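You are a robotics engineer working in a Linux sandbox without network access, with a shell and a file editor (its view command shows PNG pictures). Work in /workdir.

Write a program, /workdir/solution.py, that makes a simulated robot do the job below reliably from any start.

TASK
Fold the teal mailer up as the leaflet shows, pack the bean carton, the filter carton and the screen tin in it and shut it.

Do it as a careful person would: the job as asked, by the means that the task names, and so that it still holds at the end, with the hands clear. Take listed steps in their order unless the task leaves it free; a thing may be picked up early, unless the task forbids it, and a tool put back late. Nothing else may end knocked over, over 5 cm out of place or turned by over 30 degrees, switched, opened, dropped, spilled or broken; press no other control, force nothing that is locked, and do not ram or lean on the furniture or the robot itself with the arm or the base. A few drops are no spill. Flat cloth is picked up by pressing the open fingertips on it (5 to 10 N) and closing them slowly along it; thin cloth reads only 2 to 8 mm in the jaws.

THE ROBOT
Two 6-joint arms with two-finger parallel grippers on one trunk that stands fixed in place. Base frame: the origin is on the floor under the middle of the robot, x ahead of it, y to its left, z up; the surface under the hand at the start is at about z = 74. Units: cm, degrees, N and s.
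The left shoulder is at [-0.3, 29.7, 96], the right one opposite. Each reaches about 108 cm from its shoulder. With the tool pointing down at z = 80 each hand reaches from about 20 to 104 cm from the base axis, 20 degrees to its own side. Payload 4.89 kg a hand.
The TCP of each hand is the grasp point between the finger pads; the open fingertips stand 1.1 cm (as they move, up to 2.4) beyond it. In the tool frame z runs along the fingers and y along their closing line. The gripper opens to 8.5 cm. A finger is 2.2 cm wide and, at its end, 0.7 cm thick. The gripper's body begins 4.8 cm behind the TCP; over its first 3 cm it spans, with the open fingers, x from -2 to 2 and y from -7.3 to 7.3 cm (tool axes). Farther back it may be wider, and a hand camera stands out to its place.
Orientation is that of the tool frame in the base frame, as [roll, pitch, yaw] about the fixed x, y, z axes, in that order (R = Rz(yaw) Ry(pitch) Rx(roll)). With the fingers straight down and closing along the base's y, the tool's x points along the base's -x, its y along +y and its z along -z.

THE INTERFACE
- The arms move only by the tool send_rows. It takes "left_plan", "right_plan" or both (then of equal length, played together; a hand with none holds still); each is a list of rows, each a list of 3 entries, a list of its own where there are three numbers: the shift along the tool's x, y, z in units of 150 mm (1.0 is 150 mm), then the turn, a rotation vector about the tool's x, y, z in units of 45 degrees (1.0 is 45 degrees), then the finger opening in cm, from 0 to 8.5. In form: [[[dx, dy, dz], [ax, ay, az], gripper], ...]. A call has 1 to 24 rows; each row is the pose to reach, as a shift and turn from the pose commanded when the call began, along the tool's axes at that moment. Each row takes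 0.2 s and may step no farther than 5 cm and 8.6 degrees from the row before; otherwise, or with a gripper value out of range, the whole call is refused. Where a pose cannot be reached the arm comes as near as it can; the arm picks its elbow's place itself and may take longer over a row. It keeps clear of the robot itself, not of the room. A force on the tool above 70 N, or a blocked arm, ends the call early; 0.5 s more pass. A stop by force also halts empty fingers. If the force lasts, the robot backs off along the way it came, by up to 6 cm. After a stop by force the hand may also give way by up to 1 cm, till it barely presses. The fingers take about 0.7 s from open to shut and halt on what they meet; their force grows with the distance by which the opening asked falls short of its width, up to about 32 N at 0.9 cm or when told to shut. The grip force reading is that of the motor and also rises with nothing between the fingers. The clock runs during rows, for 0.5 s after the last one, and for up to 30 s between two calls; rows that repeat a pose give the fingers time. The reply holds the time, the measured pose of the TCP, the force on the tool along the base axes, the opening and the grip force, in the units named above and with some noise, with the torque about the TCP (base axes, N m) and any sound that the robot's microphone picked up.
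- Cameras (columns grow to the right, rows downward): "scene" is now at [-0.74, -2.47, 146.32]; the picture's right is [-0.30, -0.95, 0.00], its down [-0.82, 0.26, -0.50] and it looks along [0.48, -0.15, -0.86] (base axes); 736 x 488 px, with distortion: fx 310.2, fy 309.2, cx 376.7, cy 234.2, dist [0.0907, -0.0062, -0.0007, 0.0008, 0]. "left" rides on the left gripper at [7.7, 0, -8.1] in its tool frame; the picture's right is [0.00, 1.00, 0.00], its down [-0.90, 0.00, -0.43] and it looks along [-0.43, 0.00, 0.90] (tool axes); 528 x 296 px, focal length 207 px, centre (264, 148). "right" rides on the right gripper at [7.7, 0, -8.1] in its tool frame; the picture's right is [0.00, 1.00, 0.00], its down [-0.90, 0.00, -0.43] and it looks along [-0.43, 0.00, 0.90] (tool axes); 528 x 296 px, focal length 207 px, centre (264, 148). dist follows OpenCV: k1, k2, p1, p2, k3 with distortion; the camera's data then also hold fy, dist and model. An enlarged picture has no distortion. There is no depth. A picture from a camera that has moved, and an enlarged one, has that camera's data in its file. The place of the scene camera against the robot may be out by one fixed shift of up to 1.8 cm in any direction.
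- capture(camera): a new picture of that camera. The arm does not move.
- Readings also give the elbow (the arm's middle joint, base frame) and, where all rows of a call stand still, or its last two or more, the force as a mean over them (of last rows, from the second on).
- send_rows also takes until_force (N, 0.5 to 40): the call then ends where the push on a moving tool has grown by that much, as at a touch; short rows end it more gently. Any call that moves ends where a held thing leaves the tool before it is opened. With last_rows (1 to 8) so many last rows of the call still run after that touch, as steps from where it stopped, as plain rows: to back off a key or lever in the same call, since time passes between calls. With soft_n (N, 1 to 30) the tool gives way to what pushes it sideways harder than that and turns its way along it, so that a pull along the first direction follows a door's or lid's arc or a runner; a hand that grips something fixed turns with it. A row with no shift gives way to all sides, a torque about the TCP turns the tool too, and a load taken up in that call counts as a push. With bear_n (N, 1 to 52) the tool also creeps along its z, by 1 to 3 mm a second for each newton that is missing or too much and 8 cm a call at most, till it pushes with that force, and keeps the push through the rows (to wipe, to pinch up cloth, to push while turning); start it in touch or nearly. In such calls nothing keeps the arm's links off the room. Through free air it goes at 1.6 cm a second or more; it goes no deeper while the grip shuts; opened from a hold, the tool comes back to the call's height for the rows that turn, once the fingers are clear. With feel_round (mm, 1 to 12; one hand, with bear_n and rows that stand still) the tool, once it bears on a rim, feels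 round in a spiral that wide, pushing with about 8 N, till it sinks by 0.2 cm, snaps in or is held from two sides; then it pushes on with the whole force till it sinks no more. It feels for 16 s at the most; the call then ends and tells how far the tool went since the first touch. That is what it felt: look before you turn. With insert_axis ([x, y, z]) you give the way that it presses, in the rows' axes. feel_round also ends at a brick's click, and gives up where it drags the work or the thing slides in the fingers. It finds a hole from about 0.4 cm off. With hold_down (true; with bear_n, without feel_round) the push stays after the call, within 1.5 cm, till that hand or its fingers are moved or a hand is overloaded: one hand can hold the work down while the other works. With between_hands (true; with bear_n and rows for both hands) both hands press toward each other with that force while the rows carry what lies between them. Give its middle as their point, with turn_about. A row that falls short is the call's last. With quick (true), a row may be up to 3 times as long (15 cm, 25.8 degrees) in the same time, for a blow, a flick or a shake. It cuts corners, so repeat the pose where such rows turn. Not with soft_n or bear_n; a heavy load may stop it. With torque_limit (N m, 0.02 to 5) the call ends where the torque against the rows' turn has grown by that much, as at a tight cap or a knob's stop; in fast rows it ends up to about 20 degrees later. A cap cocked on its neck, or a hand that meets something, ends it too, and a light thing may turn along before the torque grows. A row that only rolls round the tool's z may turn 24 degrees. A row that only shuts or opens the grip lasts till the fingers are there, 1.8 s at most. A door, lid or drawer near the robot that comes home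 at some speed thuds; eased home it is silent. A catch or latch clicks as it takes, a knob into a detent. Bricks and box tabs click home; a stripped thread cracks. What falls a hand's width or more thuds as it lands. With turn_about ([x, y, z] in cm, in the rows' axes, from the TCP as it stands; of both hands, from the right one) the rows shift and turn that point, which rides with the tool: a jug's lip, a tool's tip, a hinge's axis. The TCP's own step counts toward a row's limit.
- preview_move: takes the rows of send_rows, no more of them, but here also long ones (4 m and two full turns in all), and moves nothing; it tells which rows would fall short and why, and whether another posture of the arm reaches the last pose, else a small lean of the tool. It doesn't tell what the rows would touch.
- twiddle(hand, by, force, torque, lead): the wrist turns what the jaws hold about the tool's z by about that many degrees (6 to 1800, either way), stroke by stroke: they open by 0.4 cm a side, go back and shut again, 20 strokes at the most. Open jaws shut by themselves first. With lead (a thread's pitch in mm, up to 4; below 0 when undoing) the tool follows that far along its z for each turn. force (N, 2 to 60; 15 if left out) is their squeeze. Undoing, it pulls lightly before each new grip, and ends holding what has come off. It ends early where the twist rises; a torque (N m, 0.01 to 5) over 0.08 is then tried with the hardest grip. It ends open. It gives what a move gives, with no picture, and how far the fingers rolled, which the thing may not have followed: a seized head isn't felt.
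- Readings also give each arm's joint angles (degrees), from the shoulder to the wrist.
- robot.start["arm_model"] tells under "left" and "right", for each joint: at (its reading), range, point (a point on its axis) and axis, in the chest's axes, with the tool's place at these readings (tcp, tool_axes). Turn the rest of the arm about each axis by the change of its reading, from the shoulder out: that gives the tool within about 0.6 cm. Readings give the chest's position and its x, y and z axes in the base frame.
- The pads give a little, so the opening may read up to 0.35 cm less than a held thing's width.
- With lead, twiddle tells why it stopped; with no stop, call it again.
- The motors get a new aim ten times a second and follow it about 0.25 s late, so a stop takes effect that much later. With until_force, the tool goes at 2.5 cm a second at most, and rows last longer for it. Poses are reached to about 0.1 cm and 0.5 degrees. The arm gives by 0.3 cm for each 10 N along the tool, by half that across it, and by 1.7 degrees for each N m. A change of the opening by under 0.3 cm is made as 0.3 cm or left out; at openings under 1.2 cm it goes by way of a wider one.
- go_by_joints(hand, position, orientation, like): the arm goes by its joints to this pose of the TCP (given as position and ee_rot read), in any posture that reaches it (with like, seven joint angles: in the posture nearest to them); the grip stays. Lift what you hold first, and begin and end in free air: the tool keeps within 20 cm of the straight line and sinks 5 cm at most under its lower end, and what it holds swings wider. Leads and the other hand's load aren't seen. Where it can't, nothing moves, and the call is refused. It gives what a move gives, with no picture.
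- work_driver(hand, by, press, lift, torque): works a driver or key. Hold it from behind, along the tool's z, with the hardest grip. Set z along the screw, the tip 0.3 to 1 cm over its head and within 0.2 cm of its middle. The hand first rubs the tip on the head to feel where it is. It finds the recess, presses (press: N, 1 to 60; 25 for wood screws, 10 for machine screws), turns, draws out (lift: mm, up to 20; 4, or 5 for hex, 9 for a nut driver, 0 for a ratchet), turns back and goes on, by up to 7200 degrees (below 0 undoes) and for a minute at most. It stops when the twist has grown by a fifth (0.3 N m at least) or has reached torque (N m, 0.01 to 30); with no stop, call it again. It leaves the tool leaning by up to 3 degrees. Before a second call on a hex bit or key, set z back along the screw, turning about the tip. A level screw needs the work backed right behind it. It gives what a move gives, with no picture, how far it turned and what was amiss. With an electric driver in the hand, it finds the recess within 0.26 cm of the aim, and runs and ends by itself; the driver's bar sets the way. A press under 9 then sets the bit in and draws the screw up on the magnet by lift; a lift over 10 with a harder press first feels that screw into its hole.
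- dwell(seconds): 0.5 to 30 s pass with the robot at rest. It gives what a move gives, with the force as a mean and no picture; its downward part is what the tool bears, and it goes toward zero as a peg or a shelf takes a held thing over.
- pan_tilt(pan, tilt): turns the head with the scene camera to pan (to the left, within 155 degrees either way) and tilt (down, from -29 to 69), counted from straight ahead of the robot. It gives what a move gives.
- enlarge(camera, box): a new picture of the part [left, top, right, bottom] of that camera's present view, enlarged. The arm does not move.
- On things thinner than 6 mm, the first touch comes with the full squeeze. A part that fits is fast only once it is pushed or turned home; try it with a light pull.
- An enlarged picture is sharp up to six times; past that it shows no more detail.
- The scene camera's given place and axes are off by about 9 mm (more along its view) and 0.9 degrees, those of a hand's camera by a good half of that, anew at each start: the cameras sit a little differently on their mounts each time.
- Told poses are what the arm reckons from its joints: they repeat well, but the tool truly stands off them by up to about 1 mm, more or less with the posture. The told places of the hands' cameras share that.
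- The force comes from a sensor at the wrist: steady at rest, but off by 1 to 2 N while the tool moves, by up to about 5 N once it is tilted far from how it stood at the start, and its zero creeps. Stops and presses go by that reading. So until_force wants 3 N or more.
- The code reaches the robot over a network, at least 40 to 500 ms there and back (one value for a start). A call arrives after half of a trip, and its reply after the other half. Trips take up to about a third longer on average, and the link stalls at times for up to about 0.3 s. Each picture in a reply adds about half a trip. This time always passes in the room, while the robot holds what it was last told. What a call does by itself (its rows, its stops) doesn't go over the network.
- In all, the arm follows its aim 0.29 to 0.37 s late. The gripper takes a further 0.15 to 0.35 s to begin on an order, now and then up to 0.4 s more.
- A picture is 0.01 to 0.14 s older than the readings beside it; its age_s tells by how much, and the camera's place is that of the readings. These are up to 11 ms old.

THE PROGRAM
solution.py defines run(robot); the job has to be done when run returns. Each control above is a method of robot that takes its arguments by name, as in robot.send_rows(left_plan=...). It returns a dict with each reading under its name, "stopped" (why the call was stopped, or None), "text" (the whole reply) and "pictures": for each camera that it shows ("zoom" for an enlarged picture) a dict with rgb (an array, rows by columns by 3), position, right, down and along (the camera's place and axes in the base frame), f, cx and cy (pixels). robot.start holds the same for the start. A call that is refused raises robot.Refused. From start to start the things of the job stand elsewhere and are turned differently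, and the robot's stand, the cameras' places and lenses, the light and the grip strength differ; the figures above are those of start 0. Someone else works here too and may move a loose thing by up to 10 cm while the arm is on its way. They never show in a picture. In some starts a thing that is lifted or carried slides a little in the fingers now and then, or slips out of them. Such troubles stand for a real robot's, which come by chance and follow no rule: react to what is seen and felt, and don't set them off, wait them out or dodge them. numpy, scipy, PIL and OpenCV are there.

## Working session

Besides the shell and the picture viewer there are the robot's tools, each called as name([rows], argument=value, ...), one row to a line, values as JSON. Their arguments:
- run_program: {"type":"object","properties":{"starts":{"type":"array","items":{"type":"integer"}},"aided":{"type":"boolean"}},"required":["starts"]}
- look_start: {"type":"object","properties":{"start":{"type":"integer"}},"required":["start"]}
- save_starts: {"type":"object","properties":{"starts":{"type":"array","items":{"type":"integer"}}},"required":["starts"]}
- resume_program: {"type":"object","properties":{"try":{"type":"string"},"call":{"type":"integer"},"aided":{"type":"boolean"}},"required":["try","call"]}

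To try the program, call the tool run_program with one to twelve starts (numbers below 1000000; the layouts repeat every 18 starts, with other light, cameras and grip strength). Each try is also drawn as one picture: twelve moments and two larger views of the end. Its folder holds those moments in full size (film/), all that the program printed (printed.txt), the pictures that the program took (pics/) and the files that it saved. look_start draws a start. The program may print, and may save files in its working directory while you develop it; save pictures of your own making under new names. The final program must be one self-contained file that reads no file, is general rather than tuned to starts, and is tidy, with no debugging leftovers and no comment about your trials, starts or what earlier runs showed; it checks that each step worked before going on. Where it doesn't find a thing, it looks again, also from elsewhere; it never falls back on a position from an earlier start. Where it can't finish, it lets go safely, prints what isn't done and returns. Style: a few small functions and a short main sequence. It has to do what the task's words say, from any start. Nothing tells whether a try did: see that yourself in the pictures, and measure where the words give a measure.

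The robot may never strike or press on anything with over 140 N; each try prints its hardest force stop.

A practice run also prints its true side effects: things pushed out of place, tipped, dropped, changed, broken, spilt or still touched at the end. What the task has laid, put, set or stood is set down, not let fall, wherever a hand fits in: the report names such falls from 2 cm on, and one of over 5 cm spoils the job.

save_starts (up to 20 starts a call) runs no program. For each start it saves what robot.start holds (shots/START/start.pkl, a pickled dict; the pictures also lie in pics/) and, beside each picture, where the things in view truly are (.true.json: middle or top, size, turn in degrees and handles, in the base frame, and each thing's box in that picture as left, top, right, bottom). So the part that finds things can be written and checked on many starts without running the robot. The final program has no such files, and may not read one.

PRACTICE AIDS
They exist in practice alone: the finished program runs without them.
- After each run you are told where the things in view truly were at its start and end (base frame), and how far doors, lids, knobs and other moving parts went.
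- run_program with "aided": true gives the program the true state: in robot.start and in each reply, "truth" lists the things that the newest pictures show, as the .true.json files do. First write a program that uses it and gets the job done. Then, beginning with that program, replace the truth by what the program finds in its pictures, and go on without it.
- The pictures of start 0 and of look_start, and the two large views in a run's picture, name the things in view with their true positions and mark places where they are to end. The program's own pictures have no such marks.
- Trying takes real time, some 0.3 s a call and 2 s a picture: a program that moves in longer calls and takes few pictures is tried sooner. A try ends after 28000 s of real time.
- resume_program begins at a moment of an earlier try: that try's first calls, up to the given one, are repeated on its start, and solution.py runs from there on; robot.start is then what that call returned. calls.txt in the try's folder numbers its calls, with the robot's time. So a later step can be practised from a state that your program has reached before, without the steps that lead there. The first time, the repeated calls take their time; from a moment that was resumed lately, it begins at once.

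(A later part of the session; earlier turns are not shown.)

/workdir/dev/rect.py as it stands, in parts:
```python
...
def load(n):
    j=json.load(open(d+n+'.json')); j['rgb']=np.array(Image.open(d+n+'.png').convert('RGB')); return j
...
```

```bash
cd /workdir; ls; ls dev runs; cat dev/base.py; echo ------; sed -n '/^def run/,$p' solution.py | head -120
```

```text
dev
pics
runs
shots
solution.py
start0
dev:
base.py
mont.py
out.sh
rect.py

runs:
002_start8
003_start8
004_start8
005_start12
006_start12
007_start12
008_start12
009_start12
010_start10
010_start12
010_start14
011_start10
011_start12
011_start14
012_start12
012_start6
013_start12
013_start14
013_start6
import numpy as np
import cv2
from scipy.spatial.transform import Rotation as Rot
np.set_printoptions(precision=2, suppress=True, linewidth=200)
HANDS=('left','right')
def rot_of(e): return Rot.from_euler('xyz', e, degrees=True).as_matrix()
def turn(axis, deg): return Rot.from_euler(axis, deg, degrees=True).as_matrix()
def unit(v): v=np.array(v,float); return v/np.linalg.norm(v)
def sind(a): return np.sin(np.radians(a))
def cosd(a): return np.cos(np.radians(a))
DOWN = rot_of([180,0,180])
def tipz(gap): return 1.1+1.3*np.sqrt(max(0,1-(gap/8.5)**2))

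class Rig:
    def __init__(s, robot):
        s.r = robot; s.last = robot.start
        s.pose={}; s.gap={}
        for h in HANDS:
            s.sync(h); s.gap[h]=min(8.5,max(0,float(robot.start[h+'_finger_gap'])))
        s.O=np.zeros(3); s.F=np.eye(3)
    def frame(s, x, y, yaw, z=74.0):
        s.O=np.array([x,y,z]); s.F=turn('z',yaw)
    def sync(s,h):
        s.pose[h]=(np.array(s.last[h+'_position'],float), rot_of(s.last[h+'_ee_rot']))
    def force(s,h): return s.F.T@np.array(s.last[h+'_wrist_force'])
    def where(s,h,off=(0,0,2.4)):
        R=rot_of(s.last[h+'_ee_rot'])
        return s.F.T@(np.array(s.last[h+'_position'])+R@np.array(off)-s.O)
    def world(s,p,R,off=(0,0,2.4)):
        Rw=s.F@R
        return s.O+s.F@np.array(p,float)-Rw@np.array(off), Rw
    def play(s, paths, step=4.0, astep=7.5, **kw):
        """paths: hand -> list of (p, R, gap) in base frame, equal length"""
        cur={h:(*s.pose[h],s.gap[h]) for h in paths}
        dense={h:[] for h in paths}
        for k in range(len(next(iter(paths.values())))):
            n=1
            for h in paths:
                p,R,g=paths[h][k]; p0,R0,_=cur[h]
                n=max(n,int(np.ceil(np.linalg.norm(p-p0)/step)),int(np.ceil(np.degrees(Rot.from_matrix(R0.T@R).magnitude())/astep)))
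            for h in paths:
                p,R,g=paths[h][k]; p0,R0,g0=cur[h]; rv=Rot.from_matrix(R0.T@R).as_rotvec()
                dense[h]+=[(p0+(p-p0)*i/n, R0@Rot.from_rotvec(rv*i/n).as_matrix(), g) for i in range(1,n+1)]
                cur[h]=(p,R,g)
        N=len(next(iter(dense.values())))
        for i in range(0,N,24):
            plans={}
            for h in paths:
                pa,Ra=s.pose[h]
                plans[h+'_plan']=[[list(Ra.T@(q-pa)/15), list(Rot.from_matrix(Ra.T@Q).as_rotvec(degrees=True)/45), float(g)] for q,Q,g in dense[h][i:i+24]]
            s.last=s.r.send_rows(**plans,**kw)
            for h in paths:
                q,Q,g=dense[h][i:i+24][-1]; s.pose[h]=(q,Q); s.gap[h]=g
            if s.last['stopped'] or 'bear_n' in kw:
                if s.last['stopped'] and 'as much as was asked' not in s.last['stopped']: print('   stopped:',s.last['stopped'])
                for h in paths: s.sync(h)
                if s.last['stopped']: break
        return s.last
    def go(s,h,p,R,gap=None,off=(0,0,2.4),**kw):
        gap=s.gap[h] if gap is None else gap
        return s.play({h:[(*s.world(p,R,off),gap)]},**kw)
    def path(s,h,pts,gap=None,off=(0,0,2.4),**kw):
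        gap=s.gap[h] if gap is None else gap
        return s.play({h:[(*s.world(p,R,off),gap) for p,R in pts]},**kw)
    def shift(s,h,d,gap=None,**kw):
        gap=s.gap[h] if gap is None else gap
        return s.play({h:[(s.pose[h][0]+s.F@np.array(d,float),s.pose[h][1],gap)]},**kw)
    def log(s,tag,h,off=(0,0,2.4)):
        print(tag,h[0],'t',s.last['time'],'tip',s.where(h,off),'F',s.force(h),'gap',s.last[h+'_finger_gap'])
def proj(pic, P):
    d = np.array(P,float)-np.array(pic['position'])
    x, y = d@pic['right']/(d@pic['along']), d@pic['down']/(d@pic['along'])
    k = pic.get('dist', [0]*5); r2=x*x+y*y; s=1+k[0]*r2+k[1]*r2*r2
    return np.array([pic['cx']+pic['f']*x*s, pic['cy']+pic.get('fy',pic['f'])*y*s])
def zoom(robot, cam, pic, P, w):
    u = proj(pic,P); H,W=pic['rgb'].shape[:2]; h=w*H/W
    u=np.clip(u,[w/2,h/2],[W-w/2,H-h/2])
    return robot.enlarge(camera=cam, box=[int(u[0]-w/2),int(u[1]-h/2),int(u[0]+w/2),int(u[1]+h/2)])
def things(r):
    t=r['truth']
    t=t['things'] if isinstance(t,dict) else t
    return {th['name']:th for th in t}
def angles(r):
    t=things(r)
    m=t.get('teal mailer',{})
    return ' '.join(f"{''.join(w[0] for w in n.split()[2:])}={th['now']:.0f}" for n,th in sorted(t.items()) if 'now' in th and 'mailer' in n and abs(th['now'])>0.5)+f" | {m.get('centre')} {m.get('yaw')} tilt {m.get('tilt')}"
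------
def run(robot):
    g = Rig(robot)
    m=things(robot.start)['teal mailer']
    g.frame(m['centre'][0],m['centre'][1],m['yaw']+90)
    pic=robot.start['pictures']['scene']
    def look(P=(0,0,4),w=220):
        g.last=zoom(robot,'scene',pic,g.O+g.F@np.array(P),w); print(angles(g.last))
    def reframe():
        m=things(g.last)['teal mailer']; g.frame(m['centre'][0],m['centre'][1],m['yaw']+90)
    R90=turn('z',90)@DOWN   # tool y = -x
    o=(0,0,1.1)
    def hold(p,RL,Rr,pr,off):
        g.play({'left':[(*g.world([*p,1.5],RL,o),8.5)],'right':[(*g.world(pr,Rr,off),8.5)]})
        g.go('left',[*p,-1],RL,off=o,until_force=4)
        g.shift('left',[0,0,0],bear_n=22,hold_down=True); g.log('hold','left',o)
    def fw():
        t=things(g.last).get('teal mailer front wall'); return t['now'] if t else -99
    Y=-5.5
    tilt={-87:5,-103:2.5,-85:13}[m['yaw']]
    R=turn('y',-tilt)@R90; off=(0,4.25,1.1); gap=8.5
    hold((1,4.5),turn('y',30)@DOWN,R,[-16,Y-4,12],off)
    g.go('right',[-13.6,Y,0.6],R,gap,off)
    if m['yaw']!=-85:
        g.go('right',[-13.6,Y,-1],R,gap,off,until_force=3)
        z=g.where('right',off)[2]
    else:
        z=0.15; g.go('right',[-13.6,Y,z],R,gap,off)
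    g.go('right',[-12.3,Y,z],R,gap,off,until_force=5); g.log(' edge','right',off)
    x=g.where('right',off)[0]
    def close(): g.last=robot.enlarge(camera='right',box=[300,165,388,215])
    close()
    for dx,dz in ((0.15,0),(0.3,0),(0.3,0.15),(0.3,0.4),(0.3,0.9),(0.3,1.8),(0.3,3),(0.3,4.2),(0.3,5.1)):
        g.go('right',[x+dx+7.2-np.sqrt(7.2**2-dz**2),Y,z+dz],R,gap,off); print(dx,dz,g.where('right',off),g.force('right'),fw(),g.last['right_ee_rot'])
        if dz in (0,0.4,1.8) and dx==0.3: close()
        if dz>1 and fw()<3: return
    def push(a,phi=25,s=1.6):
        b=min(90,a+phi); r=7.2-s*sind(b); d=0.15+s*cosd(b)
        return [-5.9-r*cosd(a)-d*sind(a),Y,0.15+r*sind(a)-d*cosd(a)],turn('y',-phi)@R90
    g.shift('right',[-3,0,0]); print(angles(g.last)); reframe()
    if fw()<8: return
    gap=3; off=(0,gap/2,tipz(gap))
    g.path('right',[([-14.3,Y,0.6],turn('y',-25)@R90)]*4,gap,off)
    print('zero',g.force('right'))
    prev=15
    for top,backs in ((60,(45,25)),(90,(75,50)),(120,(105,70)),(150,(130,90))):
        g.path('right',[push(a) for a in list(range(prev,top,10))+[top]*4],gap,off)
        print('top',top,fw(),g.force('right'),angles(g.last).split('|')[1])
        for a in backs:
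            g.path('right',[push(a)]*3,gap,off); print('   back',a,fw(),g.force('right'))
        prev=a
        if top==90: gap=1.3; off=(0,gap/2,tipz(gap))
    g.last=robot.dwell(seconds=4); print(fw())
    look()
```

View /workdir/start0/pics/000_scene.png

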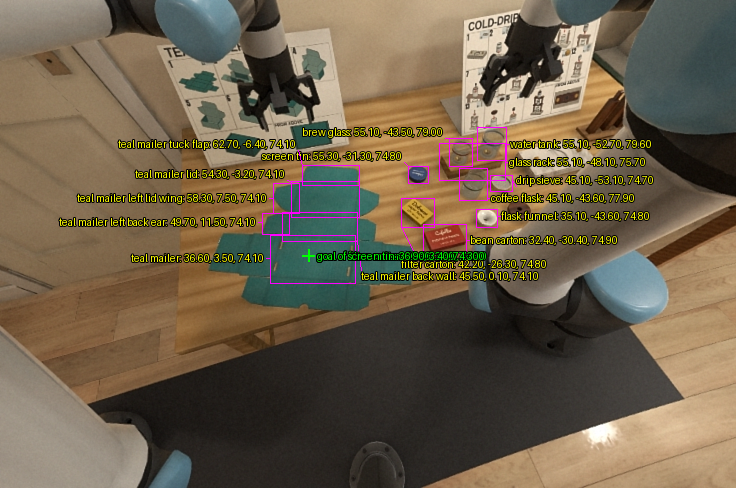

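```bash
cd /workdir; python3 -c "
import json
t=json.load(open('shots/6/pics/000_scene.true.json'))
t=t['things'] if isinstance(t,dict) else t
for th in t: print(th)
"; ls pics runs/002_start8 runs/002_start8/pics runs/013_start6 runs/013_start6/pics; cat runs/013_start6/printed.txt; cat runs/013_start6/calls.txt | tail -30
```

```text
{'name': 'teal mailer', 'centre': [45.7, 12.1, 74.1], 'size': [19.6, 11.8, 0.3], 'yaw': -103.0, 'tilt': 0, 'foot_top_z': [74.0, 74.3], 'box': [244, 228, 322, 268]}
{'name': 'bean carton', 'centre': [38.2, -25.0, 74.9], 'size': [9.5, 5.5, 1.9], 'yaw': -144.0, 'tilt': 0, 'foot_top_z': [74.0, 75.9], 'box': [402, 223, 441, 257]}
{'name': 'teal mailer inside', 'top': [46.1, 12.0, 74.3], 'size': [15.2, 9.1], 'yaw': -103.0}
{'name': 'filter carton', 'centre': [56.9, -13.8, 74.8], 'size': [7.5, 5.2, 1.7], 'yaw': -25.0, 'tilt': 0, 'foot_top_z': [74.0, 75.7], 'box': [356, 186, 378, 210]}
{'name': 'screen tin', 'centre': [51.8, -31.6, 74.8], 'size': [5.6, 5.6, 1.7], 'yaw': 41.0, 'tilt': 0, 'foot_top_z': [74.0, 75.7], 'box': [418, 190, 436, 207]}
{'name': 'brew glass', 'centre': [60.1, -43.5, 79.0], 'size': [5.2, 5.2, 8.4], 'yaw': -90.0, 'tilt': 0, 'foot_top_z': [74.8, 83.2], 'box': [446, 147, 468, 172]}
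{'name': 'teal mailer back wall', 'centre': [55.0, 10.0, 74.1], 'moves': 'turns', 'axis': [-0.22, -0.98, 0.0], 'pivot': [51.4, 10.8, 74.1], 'now': -0.0, 'shut_open': [90.0, 0.0], 'box': [253, 208, 323, 230]}
{'name': 'teal mailer left back ear', 'centre': [57.5, 21.9, 74.1], 'handles': [[57.6, 24.0, 74.1]], 'moves': 'turns', 'axis': [0.98, -0.22, 0.0], 'pivot': [57.1, 19.3, 74.1], 'now': 0.0, 'shut_open': [90.0, 0.0], 'box': [234, 210, 258, 230]}
{'name': 'teal mailer lid', 'centre': [64.2, 8.0, 74.1], 'moves': 'turns', 'axis': [-0.22, -0.98, 0.0], 'pivot': [58.6, 9.3, 74.1], 'now': -0.0, 'shut_open': [90.0, 0.0], 'box': [260, 180, 323, 210]}
{'name': 'teal mailer left outer wall', 'centre': [48.6, 25.3, 74.1], 'moves': 'turns', 'axis': [0.98, -0.22, 0.0], 'pivot': [47.8, 21.7, 74.1], 'now': -0.0, 'shut_open': [90.0, 0.0], 'box': [214, 229, 252, 269]}
{'name': 'teal mailer left lid wing', 'centre': [66.6, 19.2, 74.1], 'handles': [[68.3, 21.7, 74.1]], 'moves': 'turns', 'axis': [0.98, -0.22, 0.0], 'pivot': [65.9, 16.5, 74.1], 'now': 0.0, 'shut_open': [90.0, 0.0], 'box': [242, 182, 266, 209]}
{'name': 'coffee flask', 'centre': [50.1, -43.6, 77.9], 'size': [5.8, 5.8, 7.8], 'yaw': -90.0, 'tilt': 0, 'foot_top_z': [74.0, 81.8], 'box': [456, 173, 481, 203]}
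{'name': 'teal mailer right back ear', 'centre': [52.2, -1.8, 74.1], 'handles': [[51.4, -3.7, 74.1]], 'moves': 'turns', 'axis': [-0.98, 0.22, 0.0], 'pivot': [53.0, 0.8, 74.1], 'now': 0.0, 'shut_open': [90.0, 0.0], 'box': [321, 209, 341, 228]}
{'name': 'teal mailer left wall top', 'centre': [49.5, 29.2, 74.1], 'moves': 'turns', 'axis': [0.98, -0.22, 0.0], 'pivot': [49.4, 28.8, 74.1], 'now': 0.0, 'shut_open': [90.0, 0.0], 'box': [212, 232, 225, 268]}
{'name': 'water tank', 'centre': [60.1, -52.7, 79.6], 'size': [5.8, 5.8, 9.6], 'yaw': -90.0, 'tilt': 0, 'foot_top_z': [74.8, 84.4], 'box': [473, 137, 499, 168]}
{'name': 'teal mailer front wall', 'centre': [36.4, 14.2, 74.1], 'moves': 'turns', 'axis': [0.22, 0.98, 0.0], 'pivot': [39.9, 13.4, 74.1], 'now': 0.0, 'shut_open': [90.0, 0.0], 'box': [239, 265, 319, 294]}
pics:

runs/002_start8:
film
film.png
pics
printed.txt
solution.py

runs/002_start8/pics:
000_left.json
000_left.png
000_right.json
000_right.png
000_scene.json
000_scene.png

runs/013_start6:
calls.txt
film
film.png
pics
printed.txt
solution.py

runs/013_start6/pics:
000_left.json
000_left.png
000_right.json
000_right.png
000_scene.json
000_scene.png
008_zoom.json
008_zoom.png
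012_zoom.json
012_zoom.png
015_zoom.json
015_zoom.png
019_zoom.json
019_zoom.png
044_zoom.json
044_zoom.png
hold l t 6.0 tip [1.   4.55 0.72] F [ 3.34  2.41 12.1 ] gap 8.55
 edge r t 10.7 tip [-13.14  -5.57   0.03] F [0.16 0.65 1.  ] gap 8.52
0.15 0 [-13.12  -5.55   0.03] [-3.37 -0.98  0.7 ] 0.0 [-177.8, -0.2, -102.8]
0.3 0 [-13.12  -5.54   0.03] [-6.54 -1.92  1.2 ] 0.0 [-178.0, -0.2, -102.7]
0.3 0.15 [-13.11  -5.54   0.06] [-6.81 -2.08  0.  ] 0.2 [-177.9, -0.2, -102.7]
0.3 0.4 [-13.1   -5.55   0.35] [-5.98 -2.1  -0.7 ] 2.6 [-177.9, -0.3, -102.7]
0.3 0.9 [-13.07  -5.56   0.8 ] [-5.43 -0.94 -0.9 ] 6.1 [-177.9, -0.3, -102.7]
0.3 1.8 [-12.92  -5.56   1.71] [-6.19 -1.63 -2.3 ] 13.2 [-177.5, 0.0, -102.9]
0.3 3 [-12.48  -5.54   2.96] [-6.66 -1.84 -1.  ] 23.5 [-177.6, 0.0, -103.0]
0.3 4.2 [-11.78  -5.49   4.2 ] [-5.64 -0.89 -0.1 ] 34.0 [-177.6, 0.1, -103.0]
0.3 5.1 [-10.72  -5.52   5.05] [ 0.88  0.61 -0.3 ] 13.3 [-177.4, 0.2, -103.2]
fw=13 | [45.7, 12.0, 74.1] -102.0 tilt 0
zero [1.87 0.81 0.4 ]
top 60 59.4 [-2.51  1.72 -1.8 ]  [45.7, 12.0, 74.1] -102.0 tilt 0
   back 45 45.0 [-1.24  0.04  0.5 ]
   back 25 28.1 [ 1.93  1.02 -0.7 ]
top 90 89.3 [-2.5  -1.25 -1.3 ]  [45.6, 12.0, 74.1] -102.0 tilt 0
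   back 75 74.6 [-0.65  0.17 -1.  ]
   back 50 50.1 [ 0.33  0.38 -1.2 ]
top 120 117.9 [-3.53  1.19  1.4 ]  [45.6, 12.0, 74.1] -102.0 tilt 0
   stopped: stopped in row 3 (right hand): the held thing left the tool; the commanded pose is now the measured one
   back 105 100.6 [-0.36  0.74  1.  ]
   back 70 70.8 [ 1.4   1.12 -0.4 ]
top 150 144.6 [-5.84 -1.86 11.7 ]  [45.6, 12.0, 74.1] -102.0 tilt 0
   stopped: stopped in row 3 (right hand): the held thing left the tool; the commanded pose is now the measured one
   back 130 130.6 [0.82 0.48 0.9 ]
   back 90 90.7 [ 0.99  1.13 -0.9 ]
90.7
fw=91 lfe=-7 rfe=-7 | [45.6, 12.0, 74.1] -102.0 tilt 0
6 10.7 s send_rows
7 10.9 s enlarge
8 12.2 s send_rows
9 13.2 s send_rows
10 13.5 s enlarge
11 14.7 s send_rows
12 15.9 s send_rows
13 16.1 s enlarge
14 17.3 s send_rows
15 18.6 s send_rows
16 18.9 s enlarge
17 20.1 s send_rows
18 21.2 s send_rows
19 22.4 s send_rows
20 23.5 s send_rows
21 25.8 s send_rows
22 28.5 s send_rows
23 30.0 s send_rows
24 31.5 s send_rows
25 34.6 s send_rows
26 36.1 s send_rows
27 37.6 s send_rows
28 41.3 s send_rows
29 42.8 s send_rows
30 44.2 s send_rows
31 47.6 s send_rows
32 49.2 s send_rows
33 50.9 s send_rows
34 55.7 s dwell
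35 55.9 s enlarge
```

```bash
cd /workdir; ls runs/00*/pics runs/01*/pics | grep -v json | tr '\n' ' '; echo; cat dev/rect.py; cat dev/mont.py
```

```text
runs/002_start8/pics: 000_left.png 000_right.png 000_scene.png  runs/003_start8/pics: 000_left.png 000_right.png 000_scene.png 005_scene.png 006_zoom.png 007_zoom.png 008_zoom.png 009_zoom.png 010_zoom.png 012_scene.png 013_zoom.png 015_left.png 016_zoom.png  runs/004_start8/pics: 000_left.png 000_right.png 000_scene.png 005_scene.png 006_zoom.png 007_zoom.png 008_zoom.png 010_left.png 012_zoom.png 013_zoom.png 014_zoom.png 015_zoom.png 016_zoom.png 017_zoom.png 022_scene.png 023_zoom.png  runs/005_start12/pics: 000_left.png 000_right.png 000_scene.png 022_zoom.png 027_zoom.png 037_zoom.png 039_zoom.png  runs/006_start12/pics: 000_left.png 000_right.png 000_scene.png 003_left.png 005_zoom.png 006_zoom.png 008_left.png 009_zoom.png 011_zoom.png 013_left.png 014_zoom.png 015_zoom.png 018_left.png 019_zoom.png 020_zoom.png  runs/007_start12/pics: 000_left.png 000_right.png 000_scene.png 011_zoom.png 016_zoom.png 027_zoom.png 038_zoom.png  runs/008_start12/pics: 000_left.png 000_right.png 000_scene.png 009_zoom.png 039_zoom.png  runs/009_start12/pics: 021_scene.png 051_zoom.png  runs/010_start10/pics: 000_left.png 000_right.png 000_scene.png 008_zoom.png 016_zoom.png  runs/010_start12/pics: 000_left.png 000_right.png 000_scene.png 010_zoom.png 033_zoom.png  runs/010_start14/pics: 000_left.png 000_right.png 000_scene.png 007_zoom.png 014_zoom.png 021_zoom.png  runs/011_start10/pics: 000_left.png 000_right.png 000_scene.png 012_zoom.png 019_zoom.png  runs/011_start12/pics: 000_left.png 000_right.png 000_scene.png 014_zoom.png  runs/011_start14/pics: 000_left.png 000_right.png 000_scene.png 015_zoom.png 022_zoom.png  runs/012_start12/pics: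 000_left.png 000_right.png 000_scene.png 007_zoom.png  runs/012_start6/pics: 000_left.png 000_right.png 000_scene.png 007_zoom.png  runs/013_start12/pics: 000_left.png 000_right.png 000_scene.png 009_zoom.png 012_zoom.png 016_zoom.png 019_zoom.png  runs/013_start14/pics: 000_left.png 000_right.png 000_scene.png 008_zoom.png 012_zoom.png 015_zoom.png 018_zoom.png  runs/013_start6/pics: 000_left.png 000_right.png 000_scene.png 008_zoom.png 012_zoom.png 015_zoom.png 019_zoom.png 044_zoom.png 
import json,numpy as np,cv2
from PIL import Image
d='runs/004_start8/pics/'
def load(n):
    j=json.load(open(d+n+'.json')); j['rgb']=np.array(Image.open(d+n+'.png').convert('RGB')); return j
S=40
xs=np.arange(-15,33,1/S); ys=np.arange(-27,27,1/S)
X,Y=np.meshgrid(xs,ys,indexing='ij')
a=np.radians(4)
P=np.stack([43.9+X*np.cos(a)-Y*np.sin(a),18.3+X*np.sin(a)+Y*np.cos(a),74.3+0*X],-1)
out=np.zeros(X.shape+(3,),np.uint8)
for n in ['010_left','012_zoom','013_zoom','014_zoom','015_zoom','016_zoom','017_zoom']:
    p=load(n); D=P-np.array(p['position']); z=D@p['along']
    u=(p['cx']+p['f']*(D@p['right'])/z-0.5).astype('f4'); v=(p['cy']+p['f']*(D@p['down'])/z-0.5).astype('f4')
    im=cv2.remap(p['rgb'],u,v,cv2.INTER_CUBIC); H,W=p['rgb'].shape[:2]
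    ok=(u>1)&(v>1)&(u<W-2)&(v<H-2); out[ok]=im[ok]
Image.fromarray(out).save('/tmp/rect.png')
f=cv2.GaussianBlur(out.astype('f4'),(0,0),1); m=(f[...,1]-f[...,0]>10).astype('u1')
cs,_=cv2.findContours(m,cv2.RETR_CCOMP,cv2.CHAIN_APPROX_NONE)
for c in cs:
    if cv2.contourArea(c)>300:
        q=cv2.approxPolyDP(c,3.0,True)[:,0]
        print(len(q),' '.join(f'({xs[v]:.2f},{ys[u]:.2f})' for u,v in q))
import sys,glob,os
from PIL import Image, ImageDraw
import numpy as np
def mont(files, out, cols=2, scale=1.0, gain=1.0):
    ims=[Image.open(f).convert('RGB') for f in files]
    if gain!=1: ims=[Image.fromarray((255*(np.array(i)/255.)**(1/gain)).astype('uint8')) for i in ims]
    w=int(max(i.width for i in ims)*scale); h=int(max(i.height for i in ims)*scale)
    W=Image.new('RGB',(w*cols,h*((len(ims)+cols-1)//cols)))
    for k,(i,f) in enumerate(zip(ims,files)):
        s=min(w/i.width,h/i.height)
        i=i.resize((int(i.width*s),int(i.height*s)),Image.LANCZOS)
        ImageDraw.Draw(i).text((3,3),os.path.basename(f),fill=(255,255,0))
        W.paste(i,((k%cols)*w,(k//cols)*h))
    W.save(out)
if __name__=='__main__':
    mont(sys.argv[4:], sys.argv[1], int(sys.argv[2]), float(sys.argv[3]), 1.35)
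```

View /workdir/runs/013_start6/film.png

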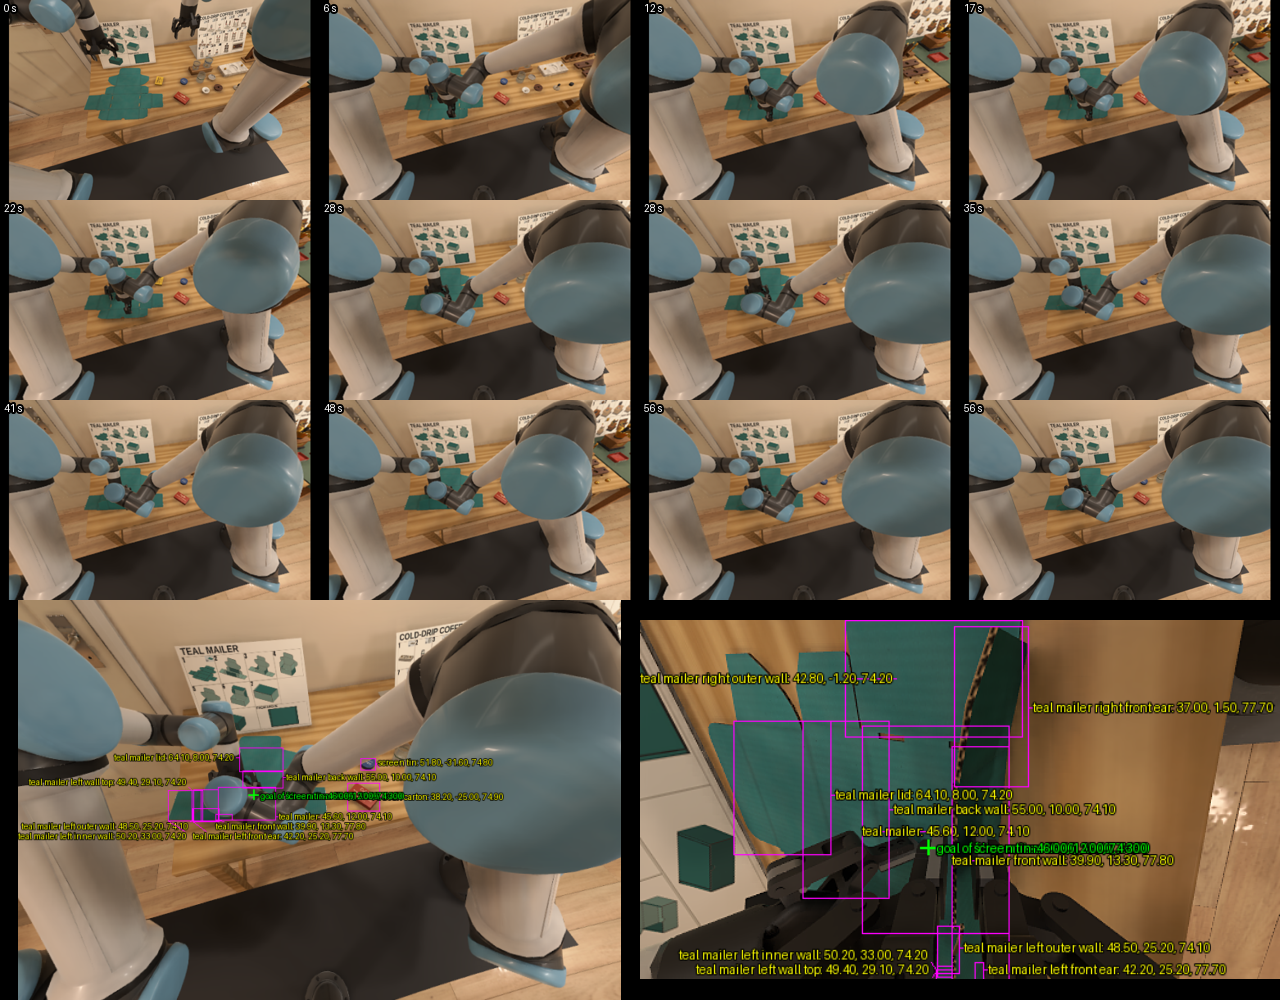

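```bash
cd /workdir; python3 dev/mont.py /tmp/m.png 2 1.0 runs/004_start8/pics/006_zoom.png runs/004_start8/pics/007_zoom.png runs/004_start8/pics/008_zoom.png runs/004_start8/pics/023_zoom.png; python3 dev/rect.py; python3 -c "
from PIL import Image
im=Image.open('/tmp/rect.png'); im.resize((im.width//2,im.height//2)).save('/tmp/rect2.png')"
```

```text
140 (-6.05,-24.63) (-5.15,-24.65) (-4.87,-24.85) (-3.55,-24.78) (-2.90,-24.88) (-2.72,-24.70) (1.10,-24.73) (1.33,-24.93) (3.03,-24.85) (3.25,-24.95) (3.48,-24.75) (4.50,-24.68) (4.90,-17.20) (5.28,-17.05) (5.43,-10.33) (5.30,-9.78) (5.48,-9.48) (5.65,-9.58) (5.55,-14.25) (5.65,-14.58) (5.98,-14.85) (8.18,-14.90) (8.25,-14.80) (10.13,-14.83) (10.60,-14.73) (11.20,-13.80) (11.40,-13.68) (12.08,-12.48) (12.30,-9.70) (12.60,-9.43) (12.63,-8.88) (12.80,-8.80) (13.18,-10.30) (13.95,-11.78) (14.88,-12.88) (16.08,-14.00) (17.78,-15.00) (20.55,-15.00) (20.95,-14.80) (21.10,-14.45) (21.25,-14.38) (23.30,-8.93) (23.83,-8.90) (24.08,-8.35) (25.45,-8.40) (26.20,-8.25) (28.53,-8.28) (29.00,-8.18) (29.70,-7.80) (30.30,-6.93) (30.50,-3.68) (30.48,2.00) (30.58,3.95) (30.53,5.90) (30.35,6.55) (29.88,7.17) (29.00,7.65) (26.73,7.72) (26.63,7.90) (24.28,7.90) (24.05,8.42) (23.50,8.47) (21.33,14.62) (17.95,14.77) (17.18,14.27) (15.38,12.82) (14.28,11.62) (13.60,10.55) (13.23,9.60) (13.08,8.72) (12.93,8.65) (12.85,9.22) (12.55,9.50) (12.40,12.25) (11.03,14.75) (6.35,14.82) (5.93,14.45) (5.90,9.55) (5.70,9.47) (5.60,9.57) (5.73,10.55) (5.75,16.97) (5.35,17.15) (5.18,24.02) (5.08,24.67) (4.15,24.70) (3.90,24.90) (3.65,24.80) (1.98,24.90) (1.78,24.72) (-1.92,24.77) (-2.22,24.97) (-3.67,24.90) (-4.15,25.00) (-4.50,24.80) (-5.35,24.77) (-5.75,17.32) (-6.17,17.15) (-6.32,10.42) (-6.17,9.97) (-6.30,9.67) (-6.42,9.65) (-6.52,9.80) (-6.42,14.52) (-6.85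,15.00) (-7.87,15.05) (-7.97,14.90) (-11.60,14.95) (-12.97,12.60) (-13.17,9.87) (-13.40,9.60) (-13.60,1.45) (-13.52,1.32) (-13.05,1.17) (-12.67,0.80) (-12.52,0.22) (-12.70,-0.30) (-13.07,-0.65) (-13.65,-0.93) (-13.80,-8.85) (-13.75,-9.23) (-13.55,-9.43) (-13.42,-12.13) (-12.35,-14.08) (-11.75,-14.53) (-9.45,-14.63) (-8.07,-14.55) (-8.00,-14.70) (-7.30,-14.73) (-6.87,-14.35) (-6.80,-14.05) (-6.77,-9.43) (-6.65,-9.33) (-6.50,-9.43) (-6.47,-9.78) (-6.65,-10.25) (-6.70,-16.53) (-6.65,-16.88) (-6.30,-16.95) (-6.22,-17.10)
6 (1.53,9.05) (1.65,9.40) (3.55,9.40) (4.00,9.27) (3.93,8.90) (1.80,8.92)
6 (1.30,-9.23) (1.30,-8.90) (1.40,-8.83) (3.63,-8.83) (3.78,-8.93) (3.65,-9.33)
7 (-4.62,9.10) (-4.52,9.50) (-2.22,9.45) (-2.15,9.32) (-2.17,9.07) (-2.40,8.97) (-4.25,9.00)
8 (-4.90,-9.05) (-4.80,-8.75) (-4.50,-8.73) (-2.52,-8.75) (-2.40,-8.90) (-2.45,-9.18) (-2.72,-9.25) (-4.75,-9.23)
```

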